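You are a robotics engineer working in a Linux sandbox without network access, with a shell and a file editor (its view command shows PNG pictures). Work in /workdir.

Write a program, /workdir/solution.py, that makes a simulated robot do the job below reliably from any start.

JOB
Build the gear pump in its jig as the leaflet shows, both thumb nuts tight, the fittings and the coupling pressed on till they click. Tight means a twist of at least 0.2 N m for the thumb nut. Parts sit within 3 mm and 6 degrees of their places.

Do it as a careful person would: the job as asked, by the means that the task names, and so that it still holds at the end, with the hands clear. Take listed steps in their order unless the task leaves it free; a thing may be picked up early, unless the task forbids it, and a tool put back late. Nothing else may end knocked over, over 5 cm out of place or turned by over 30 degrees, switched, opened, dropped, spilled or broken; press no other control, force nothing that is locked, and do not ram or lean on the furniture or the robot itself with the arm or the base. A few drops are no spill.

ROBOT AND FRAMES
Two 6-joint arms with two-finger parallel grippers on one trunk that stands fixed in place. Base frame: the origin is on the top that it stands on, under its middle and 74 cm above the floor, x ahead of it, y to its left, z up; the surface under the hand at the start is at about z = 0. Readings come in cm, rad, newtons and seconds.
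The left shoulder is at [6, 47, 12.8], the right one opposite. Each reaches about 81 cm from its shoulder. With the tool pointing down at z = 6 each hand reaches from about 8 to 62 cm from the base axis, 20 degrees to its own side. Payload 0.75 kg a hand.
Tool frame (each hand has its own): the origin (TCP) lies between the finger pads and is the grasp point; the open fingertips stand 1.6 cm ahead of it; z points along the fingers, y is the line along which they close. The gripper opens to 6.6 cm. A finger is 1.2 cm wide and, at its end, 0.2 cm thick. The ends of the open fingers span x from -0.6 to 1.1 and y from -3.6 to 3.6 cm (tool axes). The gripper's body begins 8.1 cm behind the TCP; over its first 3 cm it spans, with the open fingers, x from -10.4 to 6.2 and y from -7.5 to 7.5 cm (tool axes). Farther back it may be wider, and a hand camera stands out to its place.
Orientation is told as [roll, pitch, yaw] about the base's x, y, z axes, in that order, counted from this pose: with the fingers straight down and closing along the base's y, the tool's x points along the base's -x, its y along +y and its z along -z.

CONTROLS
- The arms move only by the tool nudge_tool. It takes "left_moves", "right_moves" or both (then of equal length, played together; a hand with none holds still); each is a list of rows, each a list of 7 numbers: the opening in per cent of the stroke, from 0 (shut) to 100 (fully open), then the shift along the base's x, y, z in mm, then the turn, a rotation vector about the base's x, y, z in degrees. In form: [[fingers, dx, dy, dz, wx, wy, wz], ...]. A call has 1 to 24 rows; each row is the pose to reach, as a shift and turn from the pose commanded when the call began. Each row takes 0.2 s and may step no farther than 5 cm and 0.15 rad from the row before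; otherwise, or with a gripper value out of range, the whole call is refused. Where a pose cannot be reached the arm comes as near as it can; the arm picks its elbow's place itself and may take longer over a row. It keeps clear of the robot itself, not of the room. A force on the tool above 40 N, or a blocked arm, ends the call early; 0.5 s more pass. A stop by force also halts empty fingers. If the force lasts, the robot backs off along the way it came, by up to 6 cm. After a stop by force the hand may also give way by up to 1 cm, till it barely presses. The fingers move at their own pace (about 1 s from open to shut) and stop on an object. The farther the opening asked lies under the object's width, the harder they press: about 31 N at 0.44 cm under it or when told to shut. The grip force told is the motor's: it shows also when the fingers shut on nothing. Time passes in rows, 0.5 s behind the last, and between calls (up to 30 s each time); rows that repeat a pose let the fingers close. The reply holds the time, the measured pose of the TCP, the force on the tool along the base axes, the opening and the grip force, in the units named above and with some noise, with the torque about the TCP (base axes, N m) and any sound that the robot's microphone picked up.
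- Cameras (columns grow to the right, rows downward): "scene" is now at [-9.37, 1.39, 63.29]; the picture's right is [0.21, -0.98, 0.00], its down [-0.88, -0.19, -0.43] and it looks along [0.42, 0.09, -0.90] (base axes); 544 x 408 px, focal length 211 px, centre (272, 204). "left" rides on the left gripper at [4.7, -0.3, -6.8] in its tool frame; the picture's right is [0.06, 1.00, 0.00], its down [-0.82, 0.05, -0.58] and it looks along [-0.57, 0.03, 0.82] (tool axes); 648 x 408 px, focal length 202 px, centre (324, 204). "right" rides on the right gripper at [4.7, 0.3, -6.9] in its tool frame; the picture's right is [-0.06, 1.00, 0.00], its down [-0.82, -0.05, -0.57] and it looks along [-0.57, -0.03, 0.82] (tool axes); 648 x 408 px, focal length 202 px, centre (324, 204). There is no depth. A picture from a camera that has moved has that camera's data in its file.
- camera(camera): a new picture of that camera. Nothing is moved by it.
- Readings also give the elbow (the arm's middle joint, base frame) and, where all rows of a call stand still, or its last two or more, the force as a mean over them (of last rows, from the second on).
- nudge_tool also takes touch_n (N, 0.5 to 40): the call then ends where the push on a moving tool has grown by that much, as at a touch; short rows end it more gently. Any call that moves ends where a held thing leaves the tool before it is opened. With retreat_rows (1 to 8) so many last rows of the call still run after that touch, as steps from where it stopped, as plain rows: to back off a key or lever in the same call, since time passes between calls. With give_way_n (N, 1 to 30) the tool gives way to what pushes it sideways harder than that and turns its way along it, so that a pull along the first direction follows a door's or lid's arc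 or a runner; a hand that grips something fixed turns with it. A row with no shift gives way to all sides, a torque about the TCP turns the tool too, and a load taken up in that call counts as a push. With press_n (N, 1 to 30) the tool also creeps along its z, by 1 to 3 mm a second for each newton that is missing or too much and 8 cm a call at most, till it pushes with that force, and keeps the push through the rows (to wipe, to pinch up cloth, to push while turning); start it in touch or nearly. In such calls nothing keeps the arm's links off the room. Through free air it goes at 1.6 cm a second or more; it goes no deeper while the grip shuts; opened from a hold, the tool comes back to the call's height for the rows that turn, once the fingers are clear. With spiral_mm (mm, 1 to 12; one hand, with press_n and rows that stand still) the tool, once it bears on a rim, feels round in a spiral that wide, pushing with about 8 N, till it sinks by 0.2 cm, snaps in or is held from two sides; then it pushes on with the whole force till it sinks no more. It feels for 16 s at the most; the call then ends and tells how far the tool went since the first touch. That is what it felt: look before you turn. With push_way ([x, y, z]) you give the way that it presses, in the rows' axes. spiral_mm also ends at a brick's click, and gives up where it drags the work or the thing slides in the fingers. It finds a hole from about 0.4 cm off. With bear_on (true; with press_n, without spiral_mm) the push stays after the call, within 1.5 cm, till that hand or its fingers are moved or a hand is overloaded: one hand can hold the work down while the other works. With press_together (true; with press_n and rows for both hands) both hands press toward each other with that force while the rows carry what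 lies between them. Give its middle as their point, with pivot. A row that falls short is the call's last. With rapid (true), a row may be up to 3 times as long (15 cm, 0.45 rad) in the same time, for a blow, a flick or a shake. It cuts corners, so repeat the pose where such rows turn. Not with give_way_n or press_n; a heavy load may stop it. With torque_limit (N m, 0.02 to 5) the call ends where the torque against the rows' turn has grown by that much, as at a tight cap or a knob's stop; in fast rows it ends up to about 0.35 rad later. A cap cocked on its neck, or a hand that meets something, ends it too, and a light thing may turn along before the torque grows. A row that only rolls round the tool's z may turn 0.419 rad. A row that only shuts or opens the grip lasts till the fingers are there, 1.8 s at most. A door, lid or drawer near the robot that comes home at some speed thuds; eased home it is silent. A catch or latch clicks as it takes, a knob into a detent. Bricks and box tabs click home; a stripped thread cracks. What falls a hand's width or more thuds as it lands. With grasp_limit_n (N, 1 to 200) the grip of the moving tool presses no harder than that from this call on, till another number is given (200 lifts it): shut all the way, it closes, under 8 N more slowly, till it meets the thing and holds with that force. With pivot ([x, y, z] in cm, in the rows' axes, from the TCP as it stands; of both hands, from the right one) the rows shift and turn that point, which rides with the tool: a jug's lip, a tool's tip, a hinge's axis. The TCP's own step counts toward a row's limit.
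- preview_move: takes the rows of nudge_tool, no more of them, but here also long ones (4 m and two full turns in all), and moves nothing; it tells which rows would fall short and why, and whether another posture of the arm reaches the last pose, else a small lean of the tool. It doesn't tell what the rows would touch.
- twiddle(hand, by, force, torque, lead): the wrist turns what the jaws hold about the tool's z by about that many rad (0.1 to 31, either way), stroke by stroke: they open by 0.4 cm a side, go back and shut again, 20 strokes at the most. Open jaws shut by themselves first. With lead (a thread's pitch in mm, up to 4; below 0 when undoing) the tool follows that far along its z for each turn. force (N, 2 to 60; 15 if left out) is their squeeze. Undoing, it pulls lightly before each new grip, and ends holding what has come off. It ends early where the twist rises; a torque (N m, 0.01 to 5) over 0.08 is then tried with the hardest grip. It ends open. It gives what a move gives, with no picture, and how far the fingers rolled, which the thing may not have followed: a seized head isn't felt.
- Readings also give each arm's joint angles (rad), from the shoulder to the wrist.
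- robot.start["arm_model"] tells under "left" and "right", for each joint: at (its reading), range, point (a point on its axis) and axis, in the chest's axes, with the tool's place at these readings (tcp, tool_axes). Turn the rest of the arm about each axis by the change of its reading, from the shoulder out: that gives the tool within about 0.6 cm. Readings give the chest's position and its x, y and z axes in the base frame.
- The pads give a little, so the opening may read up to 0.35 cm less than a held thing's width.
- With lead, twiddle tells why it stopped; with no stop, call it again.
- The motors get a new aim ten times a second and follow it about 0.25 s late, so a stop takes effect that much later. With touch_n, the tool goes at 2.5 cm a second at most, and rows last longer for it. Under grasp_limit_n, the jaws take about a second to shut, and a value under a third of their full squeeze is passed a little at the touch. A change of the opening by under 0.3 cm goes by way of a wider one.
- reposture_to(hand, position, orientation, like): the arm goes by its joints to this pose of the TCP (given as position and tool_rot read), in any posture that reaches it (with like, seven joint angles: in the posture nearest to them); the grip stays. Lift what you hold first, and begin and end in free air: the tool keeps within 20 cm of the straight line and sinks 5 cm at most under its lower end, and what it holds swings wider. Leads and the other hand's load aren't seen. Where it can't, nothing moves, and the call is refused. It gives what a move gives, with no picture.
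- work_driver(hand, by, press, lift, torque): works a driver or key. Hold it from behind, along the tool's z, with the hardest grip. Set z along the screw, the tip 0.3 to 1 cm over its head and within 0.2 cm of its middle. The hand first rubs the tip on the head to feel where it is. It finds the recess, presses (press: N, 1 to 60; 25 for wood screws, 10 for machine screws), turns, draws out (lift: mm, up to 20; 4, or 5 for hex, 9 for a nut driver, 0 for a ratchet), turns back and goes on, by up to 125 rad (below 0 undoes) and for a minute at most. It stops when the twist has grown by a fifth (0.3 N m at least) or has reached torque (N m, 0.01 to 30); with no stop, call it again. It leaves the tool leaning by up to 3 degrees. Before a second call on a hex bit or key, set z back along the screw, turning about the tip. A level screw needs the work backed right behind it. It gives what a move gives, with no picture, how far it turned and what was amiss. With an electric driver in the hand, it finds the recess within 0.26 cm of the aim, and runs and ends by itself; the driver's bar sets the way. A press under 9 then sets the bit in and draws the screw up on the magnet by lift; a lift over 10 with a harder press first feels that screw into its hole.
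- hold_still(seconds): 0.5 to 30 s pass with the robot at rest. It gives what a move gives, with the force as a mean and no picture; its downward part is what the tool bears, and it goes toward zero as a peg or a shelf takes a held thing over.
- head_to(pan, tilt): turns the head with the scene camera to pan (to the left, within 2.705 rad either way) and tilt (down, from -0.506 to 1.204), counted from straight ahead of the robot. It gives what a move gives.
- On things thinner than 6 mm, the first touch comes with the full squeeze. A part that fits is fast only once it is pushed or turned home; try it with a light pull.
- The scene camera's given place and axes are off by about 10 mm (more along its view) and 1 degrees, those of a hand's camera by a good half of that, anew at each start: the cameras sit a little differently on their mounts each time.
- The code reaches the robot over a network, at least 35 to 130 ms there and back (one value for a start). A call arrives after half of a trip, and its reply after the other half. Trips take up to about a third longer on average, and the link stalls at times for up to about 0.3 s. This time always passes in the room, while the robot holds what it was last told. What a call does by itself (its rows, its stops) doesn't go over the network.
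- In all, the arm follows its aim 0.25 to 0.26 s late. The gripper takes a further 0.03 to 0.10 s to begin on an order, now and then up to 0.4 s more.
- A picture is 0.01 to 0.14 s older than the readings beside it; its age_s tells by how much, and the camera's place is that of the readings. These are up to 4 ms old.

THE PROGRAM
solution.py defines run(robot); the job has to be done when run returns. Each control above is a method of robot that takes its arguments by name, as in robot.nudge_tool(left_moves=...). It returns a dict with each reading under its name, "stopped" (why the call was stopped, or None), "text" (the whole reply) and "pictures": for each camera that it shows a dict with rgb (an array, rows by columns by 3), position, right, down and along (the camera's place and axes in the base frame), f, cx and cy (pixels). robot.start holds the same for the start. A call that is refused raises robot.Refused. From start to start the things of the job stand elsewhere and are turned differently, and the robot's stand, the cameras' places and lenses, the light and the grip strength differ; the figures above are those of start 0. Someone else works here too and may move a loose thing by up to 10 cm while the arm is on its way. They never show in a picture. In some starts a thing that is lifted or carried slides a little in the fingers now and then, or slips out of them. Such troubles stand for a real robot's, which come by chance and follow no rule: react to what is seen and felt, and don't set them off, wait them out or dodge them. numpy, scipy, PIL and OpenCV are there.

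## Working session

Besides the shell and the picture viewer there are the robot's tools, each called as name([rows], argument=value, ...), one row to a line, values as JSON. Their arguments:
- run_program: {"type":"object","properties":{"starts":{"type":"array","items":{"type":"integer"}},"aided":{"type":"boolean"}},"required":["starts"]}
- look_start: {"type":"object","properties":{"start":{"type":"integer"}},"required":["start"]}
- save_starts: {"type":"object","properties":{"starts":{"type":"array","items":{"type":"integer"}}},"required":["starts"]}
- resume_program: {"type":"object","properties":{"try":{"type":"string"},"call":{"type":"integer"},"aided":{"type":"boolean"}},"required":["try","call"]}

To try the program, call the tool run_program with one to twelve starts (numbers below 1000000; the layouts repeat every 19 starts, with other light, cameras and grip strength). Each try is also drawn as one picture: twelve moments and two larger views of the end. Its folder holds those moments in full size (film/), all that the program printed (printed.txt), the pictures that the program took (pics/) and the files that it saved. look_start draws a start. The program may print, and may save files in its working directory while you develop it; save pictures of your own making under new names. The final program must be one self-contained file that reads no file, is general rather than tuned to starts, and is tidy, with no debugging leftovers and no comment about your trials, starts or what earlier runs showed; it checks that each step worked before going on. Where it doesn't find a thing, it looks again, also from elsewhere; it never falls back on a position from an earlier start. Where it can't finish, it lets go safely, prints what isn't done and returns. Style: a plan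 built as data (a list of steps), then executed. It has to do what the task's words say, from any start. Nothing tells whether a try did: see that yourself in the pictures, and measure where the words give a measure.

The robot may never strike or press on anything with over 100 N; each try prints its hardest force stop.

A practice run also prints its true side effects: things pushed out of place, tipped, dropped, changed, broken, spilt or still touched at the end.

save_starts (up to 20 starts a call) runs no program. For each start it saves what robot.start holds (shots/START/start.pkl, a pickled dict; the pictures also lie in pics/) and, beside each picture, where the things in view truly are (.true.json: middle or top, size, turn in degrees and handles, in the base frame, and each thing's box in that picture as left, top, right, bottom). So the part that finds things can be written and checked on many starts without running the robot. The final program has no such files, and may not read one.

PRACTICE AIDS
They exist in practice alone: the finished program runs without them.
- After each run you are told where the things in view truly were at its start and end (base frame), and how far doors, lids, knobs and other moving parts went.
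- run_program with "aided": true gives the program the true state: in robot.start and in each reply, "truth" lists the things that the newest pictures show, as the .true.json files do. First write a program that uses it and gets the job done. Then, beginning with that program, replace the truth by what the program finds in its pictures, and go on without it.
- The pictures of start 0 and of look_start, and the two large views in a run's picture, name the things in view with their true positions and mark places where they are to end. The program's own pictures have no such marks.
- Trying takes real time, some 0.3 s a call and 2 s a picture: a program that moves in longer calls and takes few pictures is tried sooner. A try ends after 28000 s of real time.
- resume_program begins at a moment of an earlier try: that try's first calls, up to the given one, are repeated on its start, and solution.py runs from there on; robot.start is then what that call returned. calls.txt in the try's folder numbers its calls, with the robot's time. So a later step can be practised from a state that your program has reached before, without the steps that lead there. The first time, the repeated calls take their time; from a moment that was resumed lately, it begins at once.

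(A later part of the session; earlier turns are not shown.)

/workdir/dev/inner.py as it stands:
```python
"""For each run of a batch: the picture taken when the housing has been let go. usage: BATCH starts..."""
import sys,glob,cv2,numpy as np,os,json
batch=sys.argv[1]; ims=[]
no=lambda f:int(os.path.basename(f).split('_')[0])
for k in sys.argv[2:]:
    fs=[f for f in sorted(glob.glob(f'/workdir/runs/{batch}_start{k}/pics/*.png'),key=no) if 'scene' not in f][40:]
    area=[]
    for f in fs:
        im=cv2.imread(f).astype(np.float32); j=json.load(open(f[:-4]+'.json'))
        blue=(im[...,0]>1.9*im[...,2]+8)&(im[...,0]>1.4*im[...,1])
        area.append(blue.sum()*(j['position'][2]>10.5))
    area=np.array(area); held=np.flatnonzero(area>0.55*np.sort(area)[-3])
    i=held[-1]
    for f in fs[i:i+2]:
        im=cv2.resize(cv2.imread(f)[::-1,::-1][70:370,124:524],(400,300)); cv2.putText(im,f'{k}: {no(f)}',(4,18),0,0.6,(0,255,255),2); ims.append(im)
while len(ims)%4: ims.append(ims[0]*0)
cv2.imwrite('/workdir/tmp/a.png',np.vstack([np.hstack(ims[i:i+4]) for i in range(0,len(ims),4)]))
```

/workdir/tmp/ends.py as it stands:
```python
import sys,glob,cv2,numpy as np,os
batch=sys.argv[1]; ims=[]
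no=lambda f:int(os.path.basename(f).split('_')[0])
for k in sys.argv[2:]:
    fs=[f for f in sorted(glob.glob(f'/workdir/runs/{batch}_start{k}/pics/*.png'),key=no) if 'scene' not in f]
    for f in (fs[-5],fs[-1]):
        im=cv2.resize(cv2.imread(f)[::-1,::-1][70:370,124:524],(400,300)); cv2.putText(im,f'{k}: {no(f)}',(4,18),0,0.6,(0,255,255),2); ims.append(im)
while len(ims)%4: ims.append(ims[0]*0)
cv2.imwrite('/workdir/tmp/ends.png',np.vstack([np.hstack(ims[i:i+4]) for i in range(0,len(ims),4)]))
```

run_program(starts=[122,123,124,125,126,127,128,129,130,131])

```text
start 122: the program ran to its end; ended at 1112 s after 765 calls; force stops 0; side effects: none; picture: runs/050_start122/film.png
truly, at the start (base frame, cm): dowel middle [24.2, 26.9, 2.3], turned -81.0 degrees; dowel middle [24.8, 22.9, 2.3], turned -81.0 degrees; drive gear middle [8.2, 16.2, 3.1], turned -6.0 degrees; idler gear middle [35.9, 30.3, 0.7], turned 147.0 degrees; gear housing middle [34.4, 16.9, 0.8], turned -85.0 degrees; pump cover middle [42.9, 18.4, 0.6], turned -94.0 degrees; flanged bush middle [34.7, -39.7, 1.0], turned -73.0 degrees; inlet fitting middle [42.0, -19.3, 1.6], turned 39.0 degrees; outlet fitting middle [27.6, -18.1, 1.6], turned -145.0 degrees; thumb nut middle [26.3, 1.8, 1.2], turned 7.0 degrees; thumb nut middle [45.3, -31.2, 1.2], turned 61.0 degrees; drive coupling middle [15.3, -21.6, 1.5], turned -58.0 degrees; pump base middle [36.5, -6.0, 3.8], turned -90.0 degrees; shaft block middle [25.2, 20.4, 0.9], turned -81.0 degrees; ribbed rest middle [23.7, -10.5, 0.6], turned -89.0 degrees; pump leaflet middle [62.7, -8.5, 13.3], turned -84.0 degrees
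truly, at the end (base frame, cm): dowel middle [38.2, -9.9, 3.6], turned 123.0 degrees; dowel middle [38.1, -2.1, 3.6], turned -78.0 degrees; idler axle middle [36.5, -7.5, 3.7], turned 129.0 degrees; drive gear middle [36.5, -4.5, 5.0], turned 31.0 degrees; gear housing middle [36.6, -6.0, 3.8], turned -90.0 degrees; pump cover middle [36.5, -6.0, 5.1], turned -90.0 degrees; small washer middle [36.5, -0.5, 5.8], turned 61.0 degrees; small washer middle [36.5, -11.3, 5.8], turned -47.0 degrees; thumb nut middle [36.5, -0.6, 7.2], turned -137.0 degrees; thumb nut middle [36.5, -11.4, 7.2], turned -54.0 degrees; drive coupling middle [36.6, -4.5, 8.4], turned -43.0 degrees; fitting block middle [26.0, -28.5, 0.9], turned -90.0 degrees; shaft block middle [25.1, 20.6, 0.9], turned -81.0 degrees; pump carton middle [65.5, -51.0, 5.5], turned -95.0 degrees; ribbed rest middle [23.6, -10.7, 0.6], turned -89.0 degrees
The pump is built.

start 123: the program ran to its end; ended at 1335 s after 899 calls; force stops 0; side effects: none; picture: runs/050_start123/film.png
truly, at the start (base frame, cm): dowel middle [24.8, 21.7, 2.3], turned -101.0 degrees; idler axle middle [50.8, 2.0, 1.9], turned 15.0 degrees; drive gear middle [5.4, 13.8, 3.1], turned 27.0 degrees; idler gear middle [19.5, 3.9, 0.7], turned 153.0 degrees; gear housing middle [35.7, 17.9, 0.8], turned -94.0 degrees; pump cover middle [52.2, 20.4, 0.6], turned -176.0 degrees; flanged bush middle [28.1, 0.9, 1.0], turned -75.0 degrees; inlet fitting middle [42.7, -36.3, 1.6], turned -91.0 degrees; outlet fitting middle [40.7, -20.7, 1.6], turned -164.0 degrees; thumb nut middle [45.5, -22.0, 1.2], turned 51.0 degrees; thumb nut middle [11.1, -27.7, 1.2], turned -143.0 degrees; drive coupling middle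 [50.0, -11.0, 1.5], turned -13.0 degrees; pump base middle [36.5, -6.0, 3.8], turned -90.0 degrees; shaft block middle [24.3, 19.2, 0.9], turned -101.0 degrees; ribbed rest middle [22.0, -9.2, 0.6], turned -67.0 degrees; fitting block middle [26.0, -28.5, 0.9], turned -90.0 degrees
truly, at the end (base frame, cm): idler axle middle [36.5, -7.5, 3.7], turned 2.0 degrees; drive gear middle [36.5, -4.4, 5.0], turned 0.0 degrees; gear housing middle [36.6, -6.0, 3.8], turned -90.0 degrees; pump cover middle [36.5, -6.0, 5.1], turned -90.0 degrees; flanged bush middle [36.5, -4.5, 5.7], turned -45.0 degrees; small washer middle [36.5, -0.6, 5.8], turned 54.0 degrees; small washer middle [36.5, -11.4, 5.8], turned -23.0 degrees; outlet fitting middle [38.3, -6.0, 6.4], turned -76.0 degrees; thumb nut middle [36.6, -0.6, 7.2], turned 45.0 degrees; thumb nut middle [36.6, -11.4, 7.2], turned 57.0 degrees; drive coupling middle [36.6, -4.4, 8.4], turned -87.0 degrees; fitting block middle [26.0, -28.5, 0.9], turned -90.0 degrees; shaft block middle [24.1, 19.4, 0.9], turned -100.0 degrees; pump carton middle [65.5, -51.0, 5.5], turned -95.0 degrees
Fitting the idler gear: the idler gear has left the fingers.
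Fitting the thumb nut: the thumb nut has left the fingers.
The pump is built.

start 124: the program ran to its end; ended at 1172 s after 783 calls; force stops 0; side effects: none; picture: runs/050_start124/film.png
truly, at the start (base frame, cm): idler axle middle [16.6, 5.3, 1.9], turned -93.0 degrees; drive gear middle [39.9, -4.6, 3.1], turned 125.0 degrees; idler gear middle [8.5, 1.9, 0.7], turned 117.0 degrees; gear housing middle [25.3, 15.1, 0.8], turned 87.0 degrees; pump cover middle [36.8, 14.4, 0.6], turned 92.0 degrees; flanged bush middle [28.9, -25.5, 1.0], turned -28.0 degrees; small washer middle [14.7, -6.3, 1.4], turned -96.0 degrees; small washer middle [14.2, -11.5, 1.4], turned -96.0 degrees; inlet fitting middle [23.5, 4.1, 2.4], turned -33.0 degrees; outlet fitting middle [32.3, -9.3, 1.6], turned -90.0 degrees; thumb nut middle [8.1, -26.6, 1.2], turned -158.0 degrees; thumb nut middle [0.8, -32.4, 1.2], turned 57.0 degrees; drive coupling middle [23.0, -32.6, 1.5], turned 157.0 degrees; pump base middle [26.5, -6.0, 3.8], turned -90.0 degrees; pump leaflet middle [55.4, -6.8, 13.3], turned -87.0 degrees; ribbed rest middle [14.5, -8.9, 0.6], turned -96.0 degrees
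truly, at the end (base frame, cm): dowel middle [28.1, -9.9, 3.6], turned -5.0 degrees; dowel middle [28.1, -2.1, 3.6], turned -78.0 degrees; idler axle middle [26.5, -7.5, 3.7], turned -110.0 degrees; drive gear middle [26.5, -4.4, 5.0], turned 150.0 degrees; gear housing middle [26.5, -6.0, 3.8], turned -90.0 degrees; pump cover middle [26.5, -6.0, 5.1], turned -90.0 degrees; flanged bush middle [26.5, -4.4, 5.7], turned -2.0 degrees; small washer middle [26.6, -0.5, 5.8], turned -22.0 degrees; small washer middle [26.5, -11.3, 5.8], turned -34.0 degrees; inlet fitting middle [24.7, -6.0, 6.4], turned -108.0 degrees; outlet fitting middle [28.3, -6.0, 6.4], turned 44.0 degrees; thumb nut middle [26.5, -0.6, 7.2], turned 32.0 degrees; thumb nut middle [26.5, -11.4, 7.2], turned -150.0 degrees; drive coupling middle [26.5, -4.4, 8.4], turned -158.0 degrees; pump carton middle [55.5, -51.0, 5.5], turned -95.0 degrees; fitting block middle [16.0, -28.5, 0.9], turned -90.0 degrees
Fitting the cover: the cover is not where it was.
The pump is built.

start 125: the program ran to its end; ended at 1215 s after 882 calls; force stops 0; side effects: none; picture: runs/050_start125/film.png
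truly, at the start (base frame, cm): dowel middle [23.4, 20.9, 2.3], turned -85.0 degrees; dowel middle [23.7, 16.9, 2.3], turned -85.0 degrees; idler axle middle [23.7, 31.2, 1.9], turned 77.0 degrees; drive gear middle [14.7, 17.3, 3.1], turned 17.0 degrees; idler gear middle [26.8, 1.4, 0.7], turned -51.0 degrees; gear housing middle [37.9, 33.5, 0.8], turned -123.0 degrees; pump cover middle [48.5, 1.3, 0.6], turned 101.0 degrees; flanged bush middle [19.3, 1.6, 1.0], turned -15.0 degrees; small washer middle [26.8, -8.0, 1.4], turned -81.0 degrees; small washer middle [27.6, -13.2, 1.4], turned -81.0 degrees; inlet fitting middle [48.3, -25.4, 1.6], turned 135.0 degrees; outlet fitting middle [36.3, -23.2, 1.6], turned 47.0 degrees; thumb nut middle [42.7, -17.1, 1.2], turned -31.0 degrees; thumb nut middle [50.5, -13.7, 1.2], turned 127.0 degrees; drive coupling middle [35.6, -37.8, 1.5], turned -19.0 degrees; pump base middle [36.5, -6.0, 3.8], turned -90.0 degrees
truly, at the end (base frame, cm): gear housing middle [36.5, -6.0, 3.8], turned -90.0 degrees; pump cover middle [36.5, -6.0, 5.1], turned -90.0 degrees; small washer middle [36.6, -0.5, 5.8], turned -81.0 degrees; small washer middle [36.5, -11.3, 5.8], turned -56.0 degrees; inlet fitting middle [34.7, -6.0, 6.4], turned 151.0 degrees; thumb nut middle [36.6, -0.6, 7.2], turned 78.0 degrees; thumb nut middle [36.6, -11.4, 7.2], turned -27.0 degrees; drive coupling middle [36.5, -4.5, 8.4], turned 56.0 degrees; fitting block middle [26.0, -28.5, 0.9], turned -90.0 degrees; pump carton middle [65.5, -51.0, 5.5], turned -95.0 degrees; shaft block middle [23.8, 14.6, 0.9], turned -85.0 degrees; ribbed rest middle [27.1, -10.7, 0.6], turned -81.0 degrees
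The pump is built.

start 126: the program ran to its end; ended at 1678 s after 1149 calls; force stops 0; side effects: none; picture: runs/050_start126/film.png
truly, at the start (base frame, cm): dowel middle [26.0, 25.1, 2.3], turned -90.0 degrees; dowel middle [26.0, 21.1, 2.3], turned -90.0 degrees; idler axle middle [24.5, -5.7, 1.9], turned -148.0 degrees; drive gear middle [31.8, 16.7, 3.1], turned 153.0 degrees; idler gear middle [49.1, -4.7, 0.7], turned 47.0 degrees; gear housing middle [11.8, 10.0, 0.8], turned 29.0 degrees; pump cover middle [39.3, 21.7, 0.6], turned -87.0 degrees; flanged bush middle [36.1, 7.5, 1.0], turned 15.0 degrees; small washer middle [27.2, -12.5, 1.4], turned -91.0 degrees; small washer middle [27.1, -17.7, 1.4], turned -91.0 degrees; inlet fitting middle [16.6, -15.8, 1.6], turned -93.0 degrees; outlet fitting middle [25.1, 3.0, 1.6], turned -18.0 degrees; thumb nut middle [47.7, -25.4, 1.2], turned 54.0 degrees; thumb nut middle [42.9, -15.6, 1.2], turned -132.0 degrees; drive coupling middle [33.9, -31.2, 1.5], turned 161.0 degrees; shaft block middle [26.0, 18.5, 0.9], turned -90.0 degrees
truly, at the end (base frame, cm): dowel middle [38.1, -2.1, 3.6], turned -90.0 degrees; drive gear middle [36.5, -4.4, 5.0], turned -30.0 degrees; gear housing middle [36.5, -6.0, 3.8], turned -90.0 degrees; pump cover middle [36.5, -6.0, 5.1], turned -90.0 degrees; flanged bush middle [36.5, -4.5, 5.7], turned -5.0 degrees; small washer middle [36.5, -0.6, 5.8], turned 98.0 degrees; inlet fitting middle [34.7, -6.0, 6.4], turned -123.0 degrees; outlet fitting middle [38.3, -6.0, 6.4], turned 43.0 degrees; thumb nut middle [36.5, -11.4, 7.2], turned -72.0 degrees; thumb nut middle [36.5, -0.6, 7.2], turned 29.0 degrees; drive coupling middle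 [36.5, -4.4, 8.4], turned -145.0 degrees; fitting block middle [26.0, -28.5, 0.9], turned -90.0 degrees; shaft block middle [25.9, 18.8, 0.9], turned -90.0 degrees; pump carton middle [65.5, -51.0, 5.5], turned -95.0 degrees; ribbed rest middle [27.1, -15.1, 0.6], turned -91.0 degrees
Fitting the drive gear: the drive gear is not where it was.
Fitting the drive gear: the drive gear has left the fingers.
The pump is built.

start 127: the program ran to its end; ended at 1369 s after 890 calls; force stops 0; side effects: none; picture: runs/050_start127/film.png
truly, at the start (base frame, cm): idler axle middle [18.0, 4.7, 1.9], turned 154.0 degrees; drive gear middle [20.0, 12.3, 3.1], turned -18.0 degrees; idler gear middle [4.5, 24.3, 0.7], turned 35.0 degrees; gear housing middle [27.0, 41.1, 0.8], turned 3.0 degrees; pump cover middle [32.0, 29.1, 0.6], turned -96.0 degrees; flanged bush middle [5.1, -27.2, 1.0], turned 123.0 degrees; small washer middle [10.7, -1.8, 1.4], turned -66.0 degrees; small washer middle [12.9, -6.6, 1.4], turned -66.0 degrees; inlet fitting middle [9.7, 8.0, 1.6], turned -165.0 degrees; outlet fitting middle [29.8, -12.3, 1.6], turned -98.0 degrees; thumb nut middle [33.3, 3.2, 1.2], turned 29.0 degrees; thumb nut middle [28.9, -28.6, 1.2], turned -86.0 degrees; drive coupling middle [40.5, -25.6, 1.5], turned 12.0 degrees; pump carton middle [55.5, -41.0, 5.5], turned -95.0 degrees; shaft block middle [18.3, 25.3, 0.9], turned -104.0 degrees; pump leaflet middle [55.7, 12.8, 13.3], turned -89.0 degrees
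truly, at the end (base frame, cm): idler axle middle [26.5, 2.5, 3.7], turned 155.0 degrees; drive gear middle [26.5, 5.6, 5.0], turned -1.0 degrees; gear housing middle [26.5, 4.1, 3.8], turned -91.0 degrees; pump cover middle [26.5, 4.1, 5.1], turned -91.0 degrees; flanged bush middle [26.5, 5.6, 5.7], turned -98.0 degrees; small washer middle [26.4, -1.3, 5.8], turned -9.0 degrees; inlet fitting middle [24.7, 4.1, 6.4], turned 147.0 degrees; outlet fitting middle [28.3, 4.0, 6.4], turned 157.0 degrees; thumb nut middle [26.5, 9.4, 7.2], turned -8.0 degrees; thumb nut middle [26.5, -1.4, 7.2], turned 160.0 degrees; drive coupling middle [26.5, 5.6, 8.4], turned 73.0 degrees; pump carton middle [55.5, -41.0, 5.5], turned -95.0 degrees; shaft block middle [18.1, 25.6, 0.9], turned -103.0 degrees; fitting block middle [16.0, -18.5, 0.9], turned -90.0 degrees; pump leaflet middle [55.7, 12.8, 13.3], turned -89.0 degrees
Fitting the cover: the cover is not where it was.
Fitting the thumb nut: the thumb nut is not where it was.
The pump is built.

start 128: the program ran to its end; ended at 1188 s after 789 calls; force stops 0; side effects: none; picture: runs/050_start128/film.png
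truly, at the start (base frame, cm): idler axle middle [11.1, -18.5, 1.9], turned -17.0 degrees; drive gear middle [32.4, 6.4, 3.1], turned -1.0 degrees; idler gear middle [18.0, -1.6, 0.7], turned 139.0 degrees; gear housing middle [25.5, 20.1, 0.8], turned -102.0 degrees; pump cover middle [38.2, 21.8, 0.6], turned 101.0 degrees; flanged bush middle [38.2, -31.7, 1.0], turned -140.0 degrees; small washer middle [15.0, -7.4, 1.4], turned -90.0 degrees; small washer middle [15.0, -12.6, 1.4], turned -90.0 degrees; inlet fitting middle [37.7, -22.7, 1.6], turned 141.0 degrees; outlet fitting middle [-2.1, -12.1, 1.6], turned 27.0 degrees; thumb nut middle [15.5, -17.8, 1.2], turned 90.0 degrees; thumb nut middle [8.2, -33.6, 1.2], turned -124.0 degrees; drive coupling middle [29.3, -24.2, 1.5], turned -146.0 degrees; pump base middle [26.5, -6.0, 3.8], turned -90.0 degrees; pump leaflet middle [53.9, -9.4, 13.3], turned -95.0 degrees; ribbed rest middle [15.0, -10.0, 0.6], turned -90.0 degrees
truly, at the end (base frame, cm): dowel middle [28.2, -2.1, 3.6], turned -76.0 degrees; idler axle middle [26.6, -7.5, 3.7], turned -35.0 degrees; drive gear middle [26.5, -4.5, 5.0], turned -91.0 degrees; gear housing middle [26.6, -6.0, 3.8], turned -90.0 degrees; pump cover middle [26.6, -6.0, 5.1], turned -90.0 degrees; flanged bush middle [26.5, -4.5, 5.7], turned -122.0 degrees; small washer middle [26.5, -0.6, 5.8], turned -158.0 degrees; small washer middle [26.5, -11.4, 5.8], turned -26.0 degrees; inlet fitting middle [24.8, -6.0, 6.4], turned 141.0 degrees; outlet fitting middle [28.4, -6.0, 6.4], turned 42.0 degrees; thumb nut middle [26.5, -0.6, 7.2], turned -57.0 degrees; thumb nut middle [26.5, -11.4, 7.2], turned 37.0 degrees; drive coupling middle [26.6, -4.5, 8.5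], turned -103.0 degrees; pump carton middle [55.5, -51.0, 5.5], turned -95.0 degrees; fitting block middle [16.0, -28.5, 0.9], turned -90.0 degrees
Fitting the housing: the housing is not where it was.
The pump is built.

start 129: the program ran to its end; ended at 1037 s after 719 calls; force stops 0; side effects: none; picture: runs/050_start129/film.png
truly, at the start (base frame, cm): dowel middle [27.4, 19.1, 2.3], turned -108.0 degrees; dowel middle [26.1, 15.4, 2.3], turned -108.0 degrees; idler axle middle [48.6, 6.2, 1.9], turned -175.0 degrees; drive gear middle [46.0, -1.0, 3.1], turned 109.0 degrees; idler gear middle [44.8, -7.8, 0.7], turned 141.0 degrees; gear housing middle [34.9, 18.9, 0.8], turned -87.0 degrees; pump cover middle [46.9, 25.0, 0.6], turned 170.0 degrees; flanged bush middle [32.3, -32.8, 1.0], turned -90.0 degrees; small washer middle [20.7, -7.6, 1.4], turned -106.0 degrees; small washer middle [19.2, -12.6, 1.4], turned -106.0 degrees; inlet fitting middle [48.3, -18.1, 1.6], turned 50.0 degrees; outlet fitting middle [9.7, -26.9, 1.6], turned 74.0 degrees; thumb nut middle [43.5, -20.2, 1.2], turned -174.0 degrees; thumb nut middle [13.0, -6.0, 1.2], turned 168.0 degrees; drive coupling middle [38.6, -34.1, 1.5], turned 162.0 degrees; shaft block middle [25.3, 12.9, 0.9], turned -108.0 degrees
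truly, at the end (base frame, cm): dowel middle [38.1, -9.8, 3.6], turned 90.0 degrees; dowel middle [38.1, -2.1, 3.6], turned -101.0 degrees; idler axle middle [36.5, -7.5, 3.7], turned 172.0 degrees; drive gear middle [36.5, -4.5, 5.0], turned 119.0 degrees; gear housing middle [36.5, -6.0, 3.8], turned -90.0 degrees; pump cover middle [36.5, -6.0, 5.1], turned -90.0 degrees; small washer middle [36.5, -0.5, 5.8], turned 17.0 degrees; small washer middle [36.4, -11.3, 5.8], turned -53.0 degrees; thumb nut middle [36.5, -0.6, 7.2], turned 119.0 degrees; thumb nut middle [36.5, -11.4, 7.2], turned 1.0 degrees; drive coupling middle [36.5, -4.4, 8.4], turned -124.0 degrees; fitting block middle [26.0, -28.5, 0.9], turned -90.0 degrees; pump carton middle [65.5, -51.0, 5.5], turned -95.0 degrees; shaft block middle [25.2, 13.1, 0.9], turned -108.0 degrees
The pump is built.

start 130: the program ran to its end; ended at 1047 s after 705 calls; force stops 0; side effects: none; picture: runs/050_start130/film.png
truly, at the start (base frame, cm): idler axle middle [12.6, 35.6, 1.9], turned 56.0 degrees; drive gear middle [30.6, 32.3, 3.1], turned -155.0 degrees; idler gear middle [6.8, 11.8, 0.7], turned -101.0 degrees; gear housing middle [25.4, 19.3, 0.8], turned -91.0 degrees; pump cover middle [35.4, 14.3, 0.6], turned -121.0 degrees; flanged bush middle [23.1, -20.8, 1.0], turned -24.0 degrees; small washer middle [13.0, -5.5, 1.4], turned -91.0 degrees; small washer middle [13.0, -10.7, 1.4], turned -91.0 degrees; inlet fitting middle [17.0, 1.8, 1.6], turned 84.0 degrees; outlet fitting middle [26.9, -37.4, 1.6], turned 104.0 degrees; thumb nut middle [28.7, -23.3, 1.2], turned -146.0 degrees; thumb nut middle [9.0, -26.1, 1.2], turned 140.0 degrees; drive coupling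 middle [34.4, -0.7, 1.5], turned 37.0 degrees; pump base middle [26.5, -6.0, 3.8], turned -90.0 degrees; pump leaflet middle [52.9, -10.4, 13.3], turned -91.0 degrees; shaft block middle [16.7, 18.4, 0.9], turned -96.0 degrees
truly, at the end (base frame, cm): dowel middle [28.1, -2.2, 3.6], turned -79.0 degrees; idler axle middle [26.5, -7.6, 3.7], turned -64.0 degrees; drive gear middle [26.5, -4.5, 5.0], turned 149.0 degrees; gear housing middle [26.5, -6.1, 3.8], turned -90.0 degrees; pump cover middle [26.5, -6.1, 5.1], turned -90.0 degrees; flanged bush middle [26.5, -4.6, 5.7], turned -24.0 degrees; small washer middle [26.5, -0.6, 5.8], turned -159.0 degrees; small washer middle [26.4, -11.4, 5.8], turned -28.0 degrees; inlet fitting middle [24.7, -6.1, 6.4], turned 55.0 degrees; outlet fitting middle [28.3, -6.1, 6.4], turned -136.0 degrees; thumb nut middle [26.5, -0.6, 7.2], turned 81.0 degrees; thumb nut middle [26.5, -11.4, 7.2], turned -15.0 degrees; drive coupling middle [26.5, -4.5, 8.4], turned 98.0 degrees; pump carton middle [55.5, -51.0, 5.5], turned -95.0 degrees; fitting block middle [16.0, -28.5, 0.9], turned -90.0 degrees; shaft block middle [16.5, 18.7, 0.9], turned -94.0 degrees
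The pump is built.

start 131: the program ran to its end; ended at 1151 s after 779 calls; force stops 0; side effects: none; picture: runs/050_start131/film.png
truly, at the start (base frame, cm): idler axle middle [29.0, -2.5, 1.9], turned -28.0 degrees; drive gear middle [18.7, -22.6, 3.1], turned -12.0 degrees; idler gear middle [39.3, -22.3, 0.7], turned -129.0 degrees; gear housing middle [36.5, 20.3, 0.8], turned 79.0 degrees; pump cover middle [47.4, 13.5, 0.6], turned 74.0 degrees; flanged bush middle [27.3, -40.3, 1.0], turned -73.0 degrees; small washer middle [23.7, -7.2, 1.4], turned -90.0 degrees; small washer middle [23.7, -12.4, 1.4], turned -90.0 degrees; inlet fitting middle [45.2, -1.1, 1.6], turned 70.0 degrees; outlet fitting middle [37.7, -36.4, 1.6], turned 151.0 degrees; thumb nut middle [49.3, 2.7, 1.2], turned 165.0 degrees; thumb nut middle [49.5, -17.5, 1.2], turned -114.0 degrees; drive coupling middle [33.0, -21.7, 1.5], turned 100.0 degrees; pump base middle [36.5, -6.0, 3.8], turned -90.0 degrees; shaft block middle [16.3, 5.9, 0.9], turned -65.0 degrees; ribbed rest middle [23.7, -9.8, 0.6], turned -90.0 degrees
truly, at the end (base frame, cm): dowel middle [38.1, -9.9, 3.6], turned 88.0 degrees; dowel middle [38.1, -2.1, 3.6], turned 101.0 degrees; idler axle middle [36.5, -7.5, 3.7], turned -30.0 degrees; drive gear middle [36.5, -4.4, 5.0], turned -31.0 degrees; gear housing middle [36.6, -6.0, 3.8], turned -90.0 degrees; pump cover middle [36.5, -6.0, 5.1], turned -90.0 degrees; flanged bush middle [36.5, -4.4, 5.7], turned -36.0 degrees; small washer middle [36.5, -0.6, 5.8], turned 50.0 degrees; small washer middle [36.4, -11.4, 5.8], turned -53.0 degrees; inlet fitting middle [34.7, -6.0, 6.4], turned -98.0 degrees; thumb nut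 middle [36.5, -11.4, 7.2], turned -50.0 degrees; thumb nut middle [36.5, -0.6, 7.2], turned -77.0 degrees; drive coupling middle [36.5, -4.4, 8.4], turned 146.0 degrees; fitting block middle [26.0, -28.5, 0.9], turned -90.0 degrees; pump carton middle [65.5, -51.0, 5.5], turned -95.0 degrees
The pump is built.
```

```bash
cd /workdir; cmp solution.py runs/050_start122/solution.py && echo "solution.py is the tested file"; S="122 123 124 125 126 127 128 129 130 131"; ./py dev/inner.py 050 $S; cp tmp/a.png tmp/inner050.png; ./py tmp/ends.py 050 $S; ls -la tmp/inner050.png tmp/ends.png; grep -n "#" solution.py | grep -iE "start [0-9]|trial|run [0-9]|earlier|debug|todo"; grep -n "print(" solution.py
```

```text
solution.py is the tested file
-rw-r--r-- 1 agent agent 3143339 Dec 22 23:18 tmp/ends.png
-rw-r--r-- 1 agent agent 3146995 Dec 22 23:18 tmp/inner050.png
1333:                print(f"Looking over the bench: {error}.")
1986:                print(f"Fitting the {step.kind.name}: {error}.")
2025:        print("The pump is built.")
2027:        print(f"Stopped: {error}. Not fitted: {', '.join(step.kind.name for step in PLAN[done:])}.")
```

View /workdir/tmp/inner050.png

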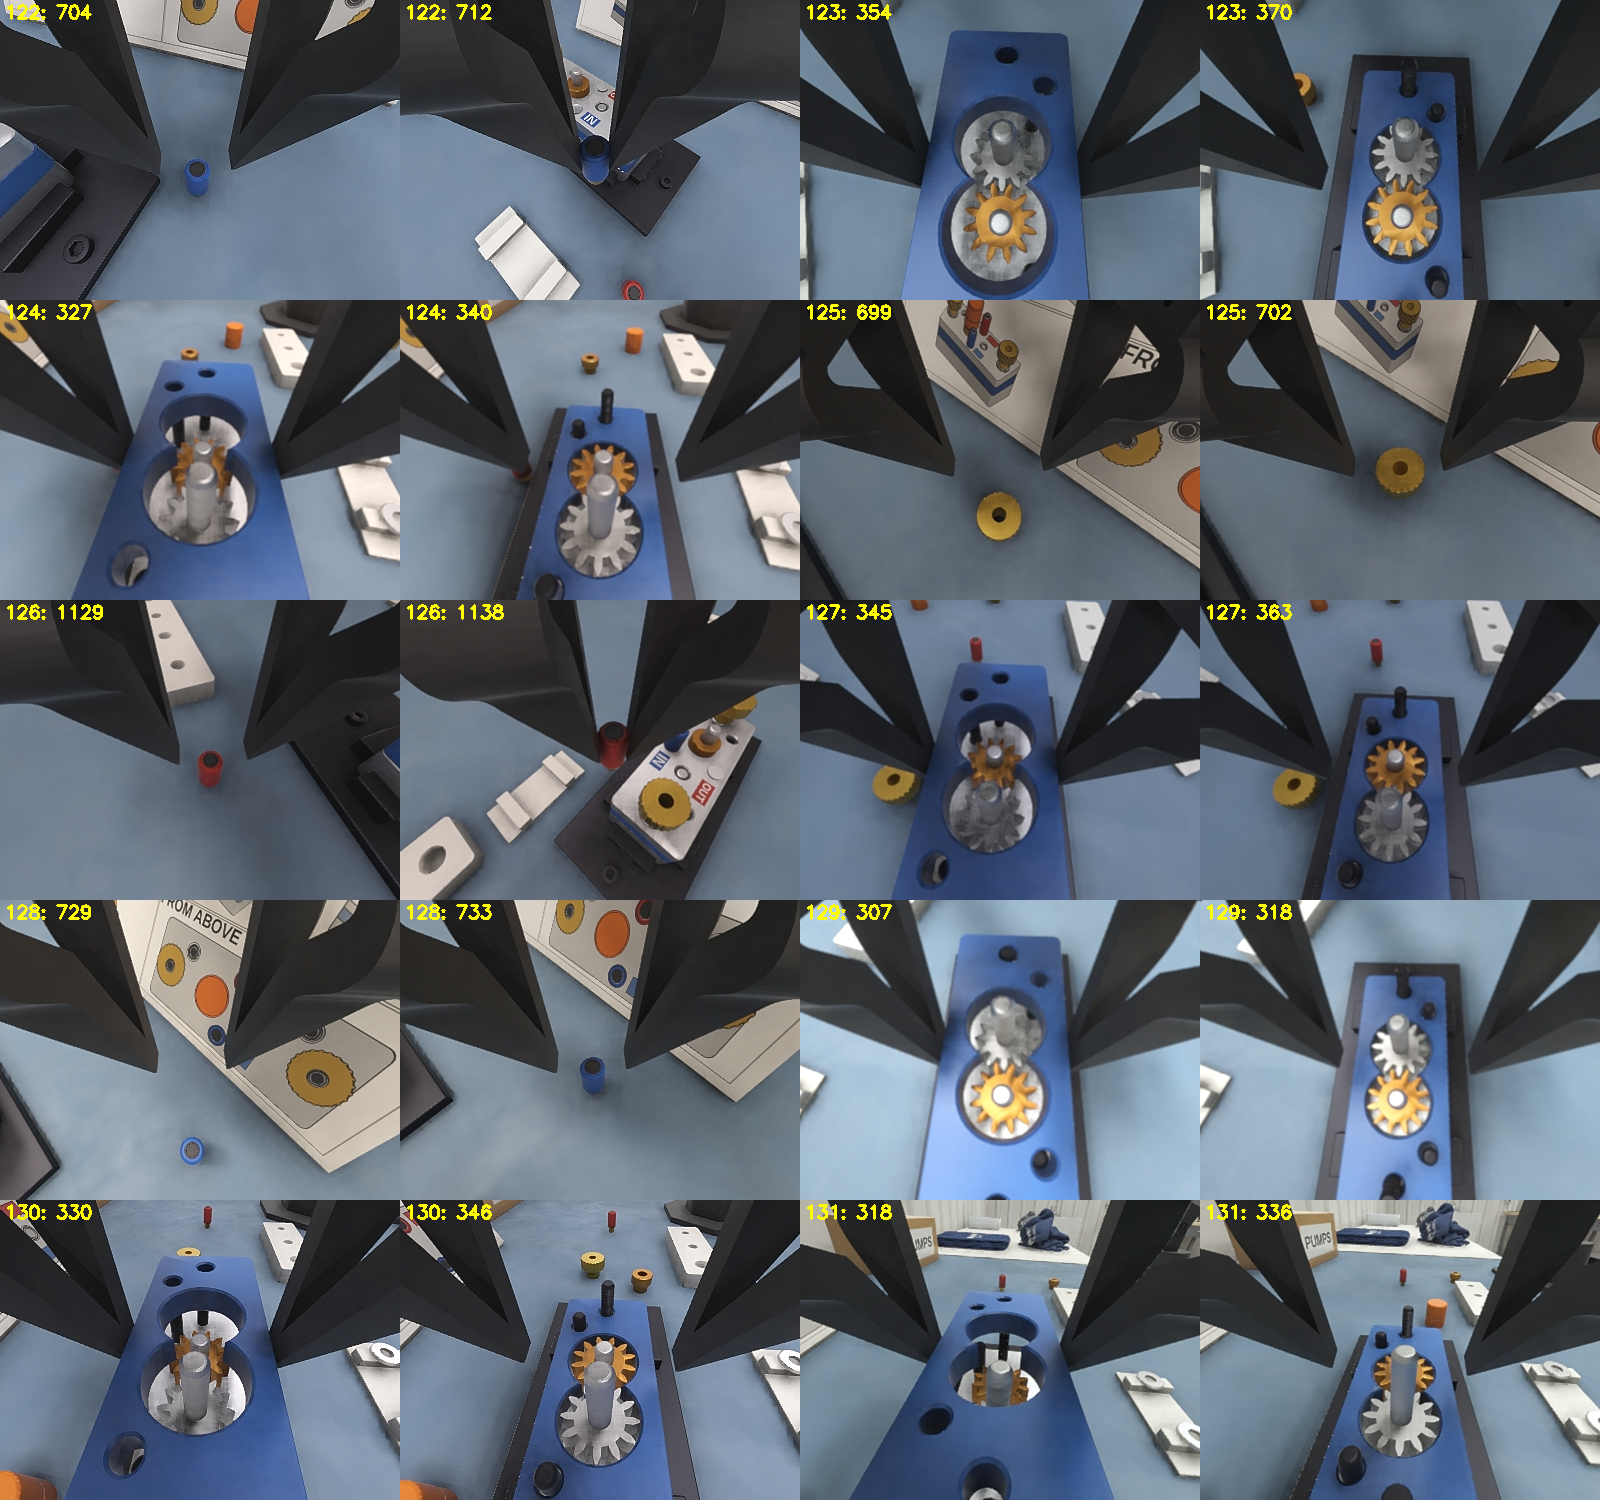

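View /workdir/tmp/ends.png

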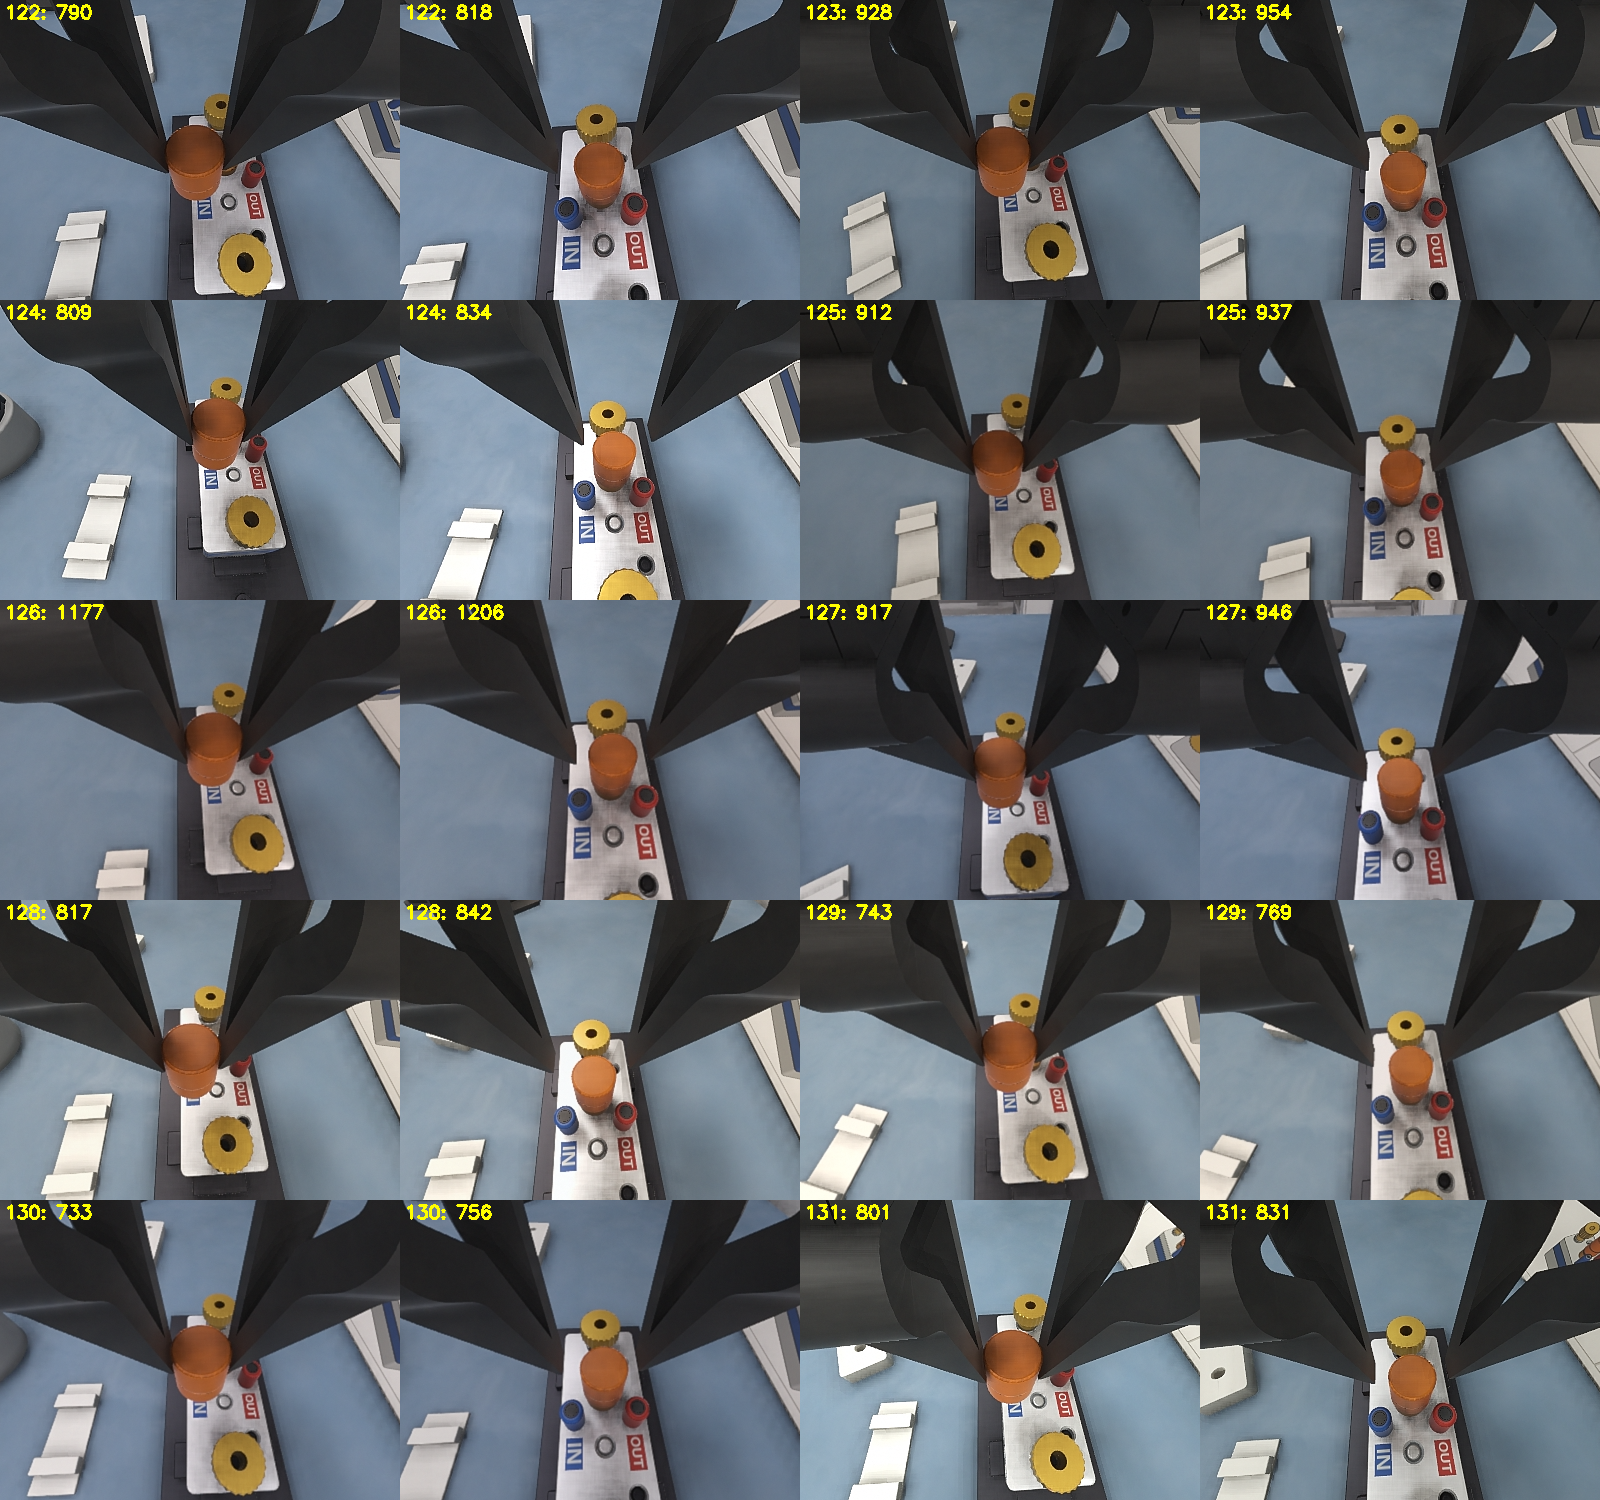

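```bash
cd /workdir && cat dev/pics.py && cat dev/inner.py && ls -d tries/050* 2>/dev/null; ls; cmp solution.py dev/pump.py && echo same
```

```text
"""Contact sheet of a run's pictures: RUN a-b [crop]"""
import sys,glob,cv2,numpy as np,os,json
run=sys.argv[1]; a,b=map(int,sys.argv[2].split('-')); crop=len(sys.argv)>3
fs=[f for f in glob.glob(f'/workdir/runs/{run}/pics/*.png') if a<=int(os.path.basename(f).split('_')[0])<=b]
fs.sort(key=lambda f:int(os.path.basename(f).split('_')[0])); ims=[]
for f in fs[:30]:
    im=cv2.imread(f)
    if 'scene' not in f:
        im=im[::-1,::-1]
        if crop: im=im[90:330,164:484]
    im=cv2.resize(im,(320,240) if len(fs)>12 else (400,300),interpolation=cv2.INTER_AREA if not crop else cv2.INTER_CUBIC)
    j=json.load(open(f[:-4]+'.json'))
    cv2.putText(im,os.path.basename(f)[:-4]+' '+str(np.round(j.get('position',[0]),0)),(4,14),0,0.45,(0,255,255),1); ims.append(im)
n=5 if len(fs)>12 else 4
while len(ims)%n: ims.append(ims[0]*0)
cv2.imwrite('/workdir/tmp/a.png',np.vstack([np.hstack(ims[i:i+n]) for i in range(0,len(ims),n)])); print(len(fs))
"""For each run of a batch: the picture taken when the housing has been let go. usage: BATCH starts..."""
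import sys,glob,cv2,numpy as np,os,json
batch=sys.argv[1]; ims=[]
no=lambda f:int(os.path.basename(f).split('_')[0])
for k in sys.argv[2:]:
    fs=[f for f in sorted(glob.glob(f'/workdir/runs/{batch}_start{k}/pics/*.png'),key=no) if 'scene' not in f][40:]
    area=[]
    for f in fs:
        im=cv2.imread(f).astype(np.float32); j=json.load(open(f[:-4]+'.json'))
        blue=(im[...,0]>1.9*im[...,2]+8)&(im[...,0]>1.4*im[...,1])
        area.append(blue.sum()*(j['position'][2]>10.5))
    area=np.array(area); held=np.flatnonzero(area>0.55*np.sort(area)[-3])
    i=held[-1]
    for f in fs[i:i+2]:
        im=cv2.resize(cv2.imread(f)[::-1,::-1][70:370,124:524],(400,300)); cv2.putText(im,f'{k}: {no(f)}',(4,18),0,0.6,(0,255,255),2); ims.append(im)
while len(ims)%4: ims.append(ims[0]*0)
cv2.imwrite('/workdir/tmp/a.png',np.vstack([np.hstack(ims[i:i+4]) for i in range(0,len(ims),4)]))
dev
pics
py
runs
shots
solution.py
start0
tmp
same
```

```bash
cd /workdir && for k in 122 125 126 128 129; do echo == $k; ls runs/050_start$k/pics/*.png | wc -l; cat runs/050_start$k/printed.txt | head -30; done; ls runs/050_start122; head -20 runs/050_start122/calls.txt
```

```text
== 122
167
The pump is built.
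== 125
177
The pump is built.
== 126
217
Fitting the drive gear: the drive gear is not where it was.
Fitting the drive gear: the drive gear has left the fingers.
The pump is built.
== 128
186
Fitting the housing: the housing is not where it was.
The pump is built.
== 129
162
The pump is built.
calls.txt
film
film.png
pics
printed.txt
solution.py
1 0.8 s reposture_to
2 3.2 s nudge_tool
3 4.0 s reposture_to
4 7.6 s nudge_tool
5 8.8 s head_to
6 8.8 s camera
7 15.4 s nudge_tool
8 15.5 s camera
9 21.1 s nudge_tool
10 21.8 s nudge_tool
11 21.9 s camera
12 26.5 s nudge_tool
13 26.6 s camera
14 31.9 s nudge_tool
15 32.0 s camera
16 34.9 s nudge_tool
17 35.0 s camera
18 37.7 s nudge_tool
19 37.8 s camera
20 40.5 s nudge_tool
```

```bash
cd /workdir && grep -n "^PLAN" -A40 solution.py | head -80; wc -l solution.py
```

```text
2002:PLAN = [
2003-    Step(AXLE, IDLER_HOLE, seat=1.8, entry=BASE_TOP, clear=BASE_TOP),
2004-    *(Step(DOWEL, hole, seat=1.8, entry=BASE_TOP, clear=BASE_TOP) for hole in DOWEL_HOLES),
2005-    Step(DRIVE_GEAR, DRIVE_HOLE, seat=1.9, entry=BASE_TOP, clear=BASE_TOP),
2006-    Step(IDLER_GEAR, IDLER_HOLE, seat=BASE_TOP, entry=4.4, clear=5.6),
2007-    Step(HOUSING, (0, 0), seat=BASE_TOP, entry=5.4, clear=8.1),
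2008-    Step(COVER, (0, 0), seat=HOUSING_TOP, entry=5.6, clear=8.1),
2009-    *(Step(WASHER, stud, seat=COVER_TOP, entry=STUD_TOP, clear=STUD_TOP) for stud in STUDS),
2010-    Step(BUSH, DRIVE_HOLE, seat=4.7, entry=COVER_TOP, clear=8.1),
2011-    *(Step(NUT, stud, seat=6.0, entry=STUD_TOP, clear=STUD_TOP, finish="screw") for stud in STUDS),
2012-    Step(INLET, INLET_PORT, seat=4.8, entry=COVER_TOP, clear=COVER_TOP, finish="press"),
2013-    Step(OUTLET, OUTLET_PORT, seat=4.8, entry=COVER_TOP, clear=COVER_TOP, finish="press"),
2014-    Step(COUPLING, DRIVE_HOLE, seat=6.9, entry=8.1, clear=8.1, finish="press"),
2015-]
2016-
2017-
2018-def run(robot):
2019-    builder, done = Builder(robot), 0
2020-    try:
2021-        builder.survey()
2022-        for step in PLAN:
2023-            builder.carry_out(step)
2024-            done += 1
2025-        print("The pump is built.")
2026-    except Exception as error:
2027-        print(f"Stopped: {error}. Not fitted: {', '.join(step.kind.name for step in PLAN[done:])}.")
2028-    builder.stand_down()
2028 solution.py
```

```bash
cd /workdir && cat > dev/sheet2.py <<'E'
"""Contact sheet by index in the list of a run's hand pictures: RUN i j OUT"""
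import sys,glob,cv2,numpy as np,os
run=sys.argv[1]; a,b=int(sys.argv[2]),int(sys.argv[3])
no=lambda f:int(os.path.basename(f).split('_')[0])
fs=sorted(glob.glob(f'/workdir/runs/{run}/pics/*.png'),key=no)[a:b]; ims=[]
for f in fs:
    im=cv2.imread(f)
    if 'scene' not in f: im=im[::-1,::-1][70:370,124:524]
    im=cv2.resize(im,(240,180),interpolation=cv2.INTER_AREA)
    cv2.putText(im,os.path.basename(f)[:-4],(4,14),0,0.45,(0,255,255),1); ims.append(im)
n=8
while len(ims)%n: ims.append(ims[0]*0)
cv2.imwrite(sys.argv[4],np.vstack([np.hstack(ims[i:i+n]) for i in range(0,len(ims),n)]))
E
./py dev/sheet2.py 050_start122 58 114 tmp/s122.png; ./py dev/sheet2.py 050_start125 62 126 tmp/s125.png; ./py dev/sheet2.py 050_start126 100 164 tmp/s126.png; ./py dev/sheet2.py 050_start128 66 130 tmp/s128.png
```

```text
(no output)
```

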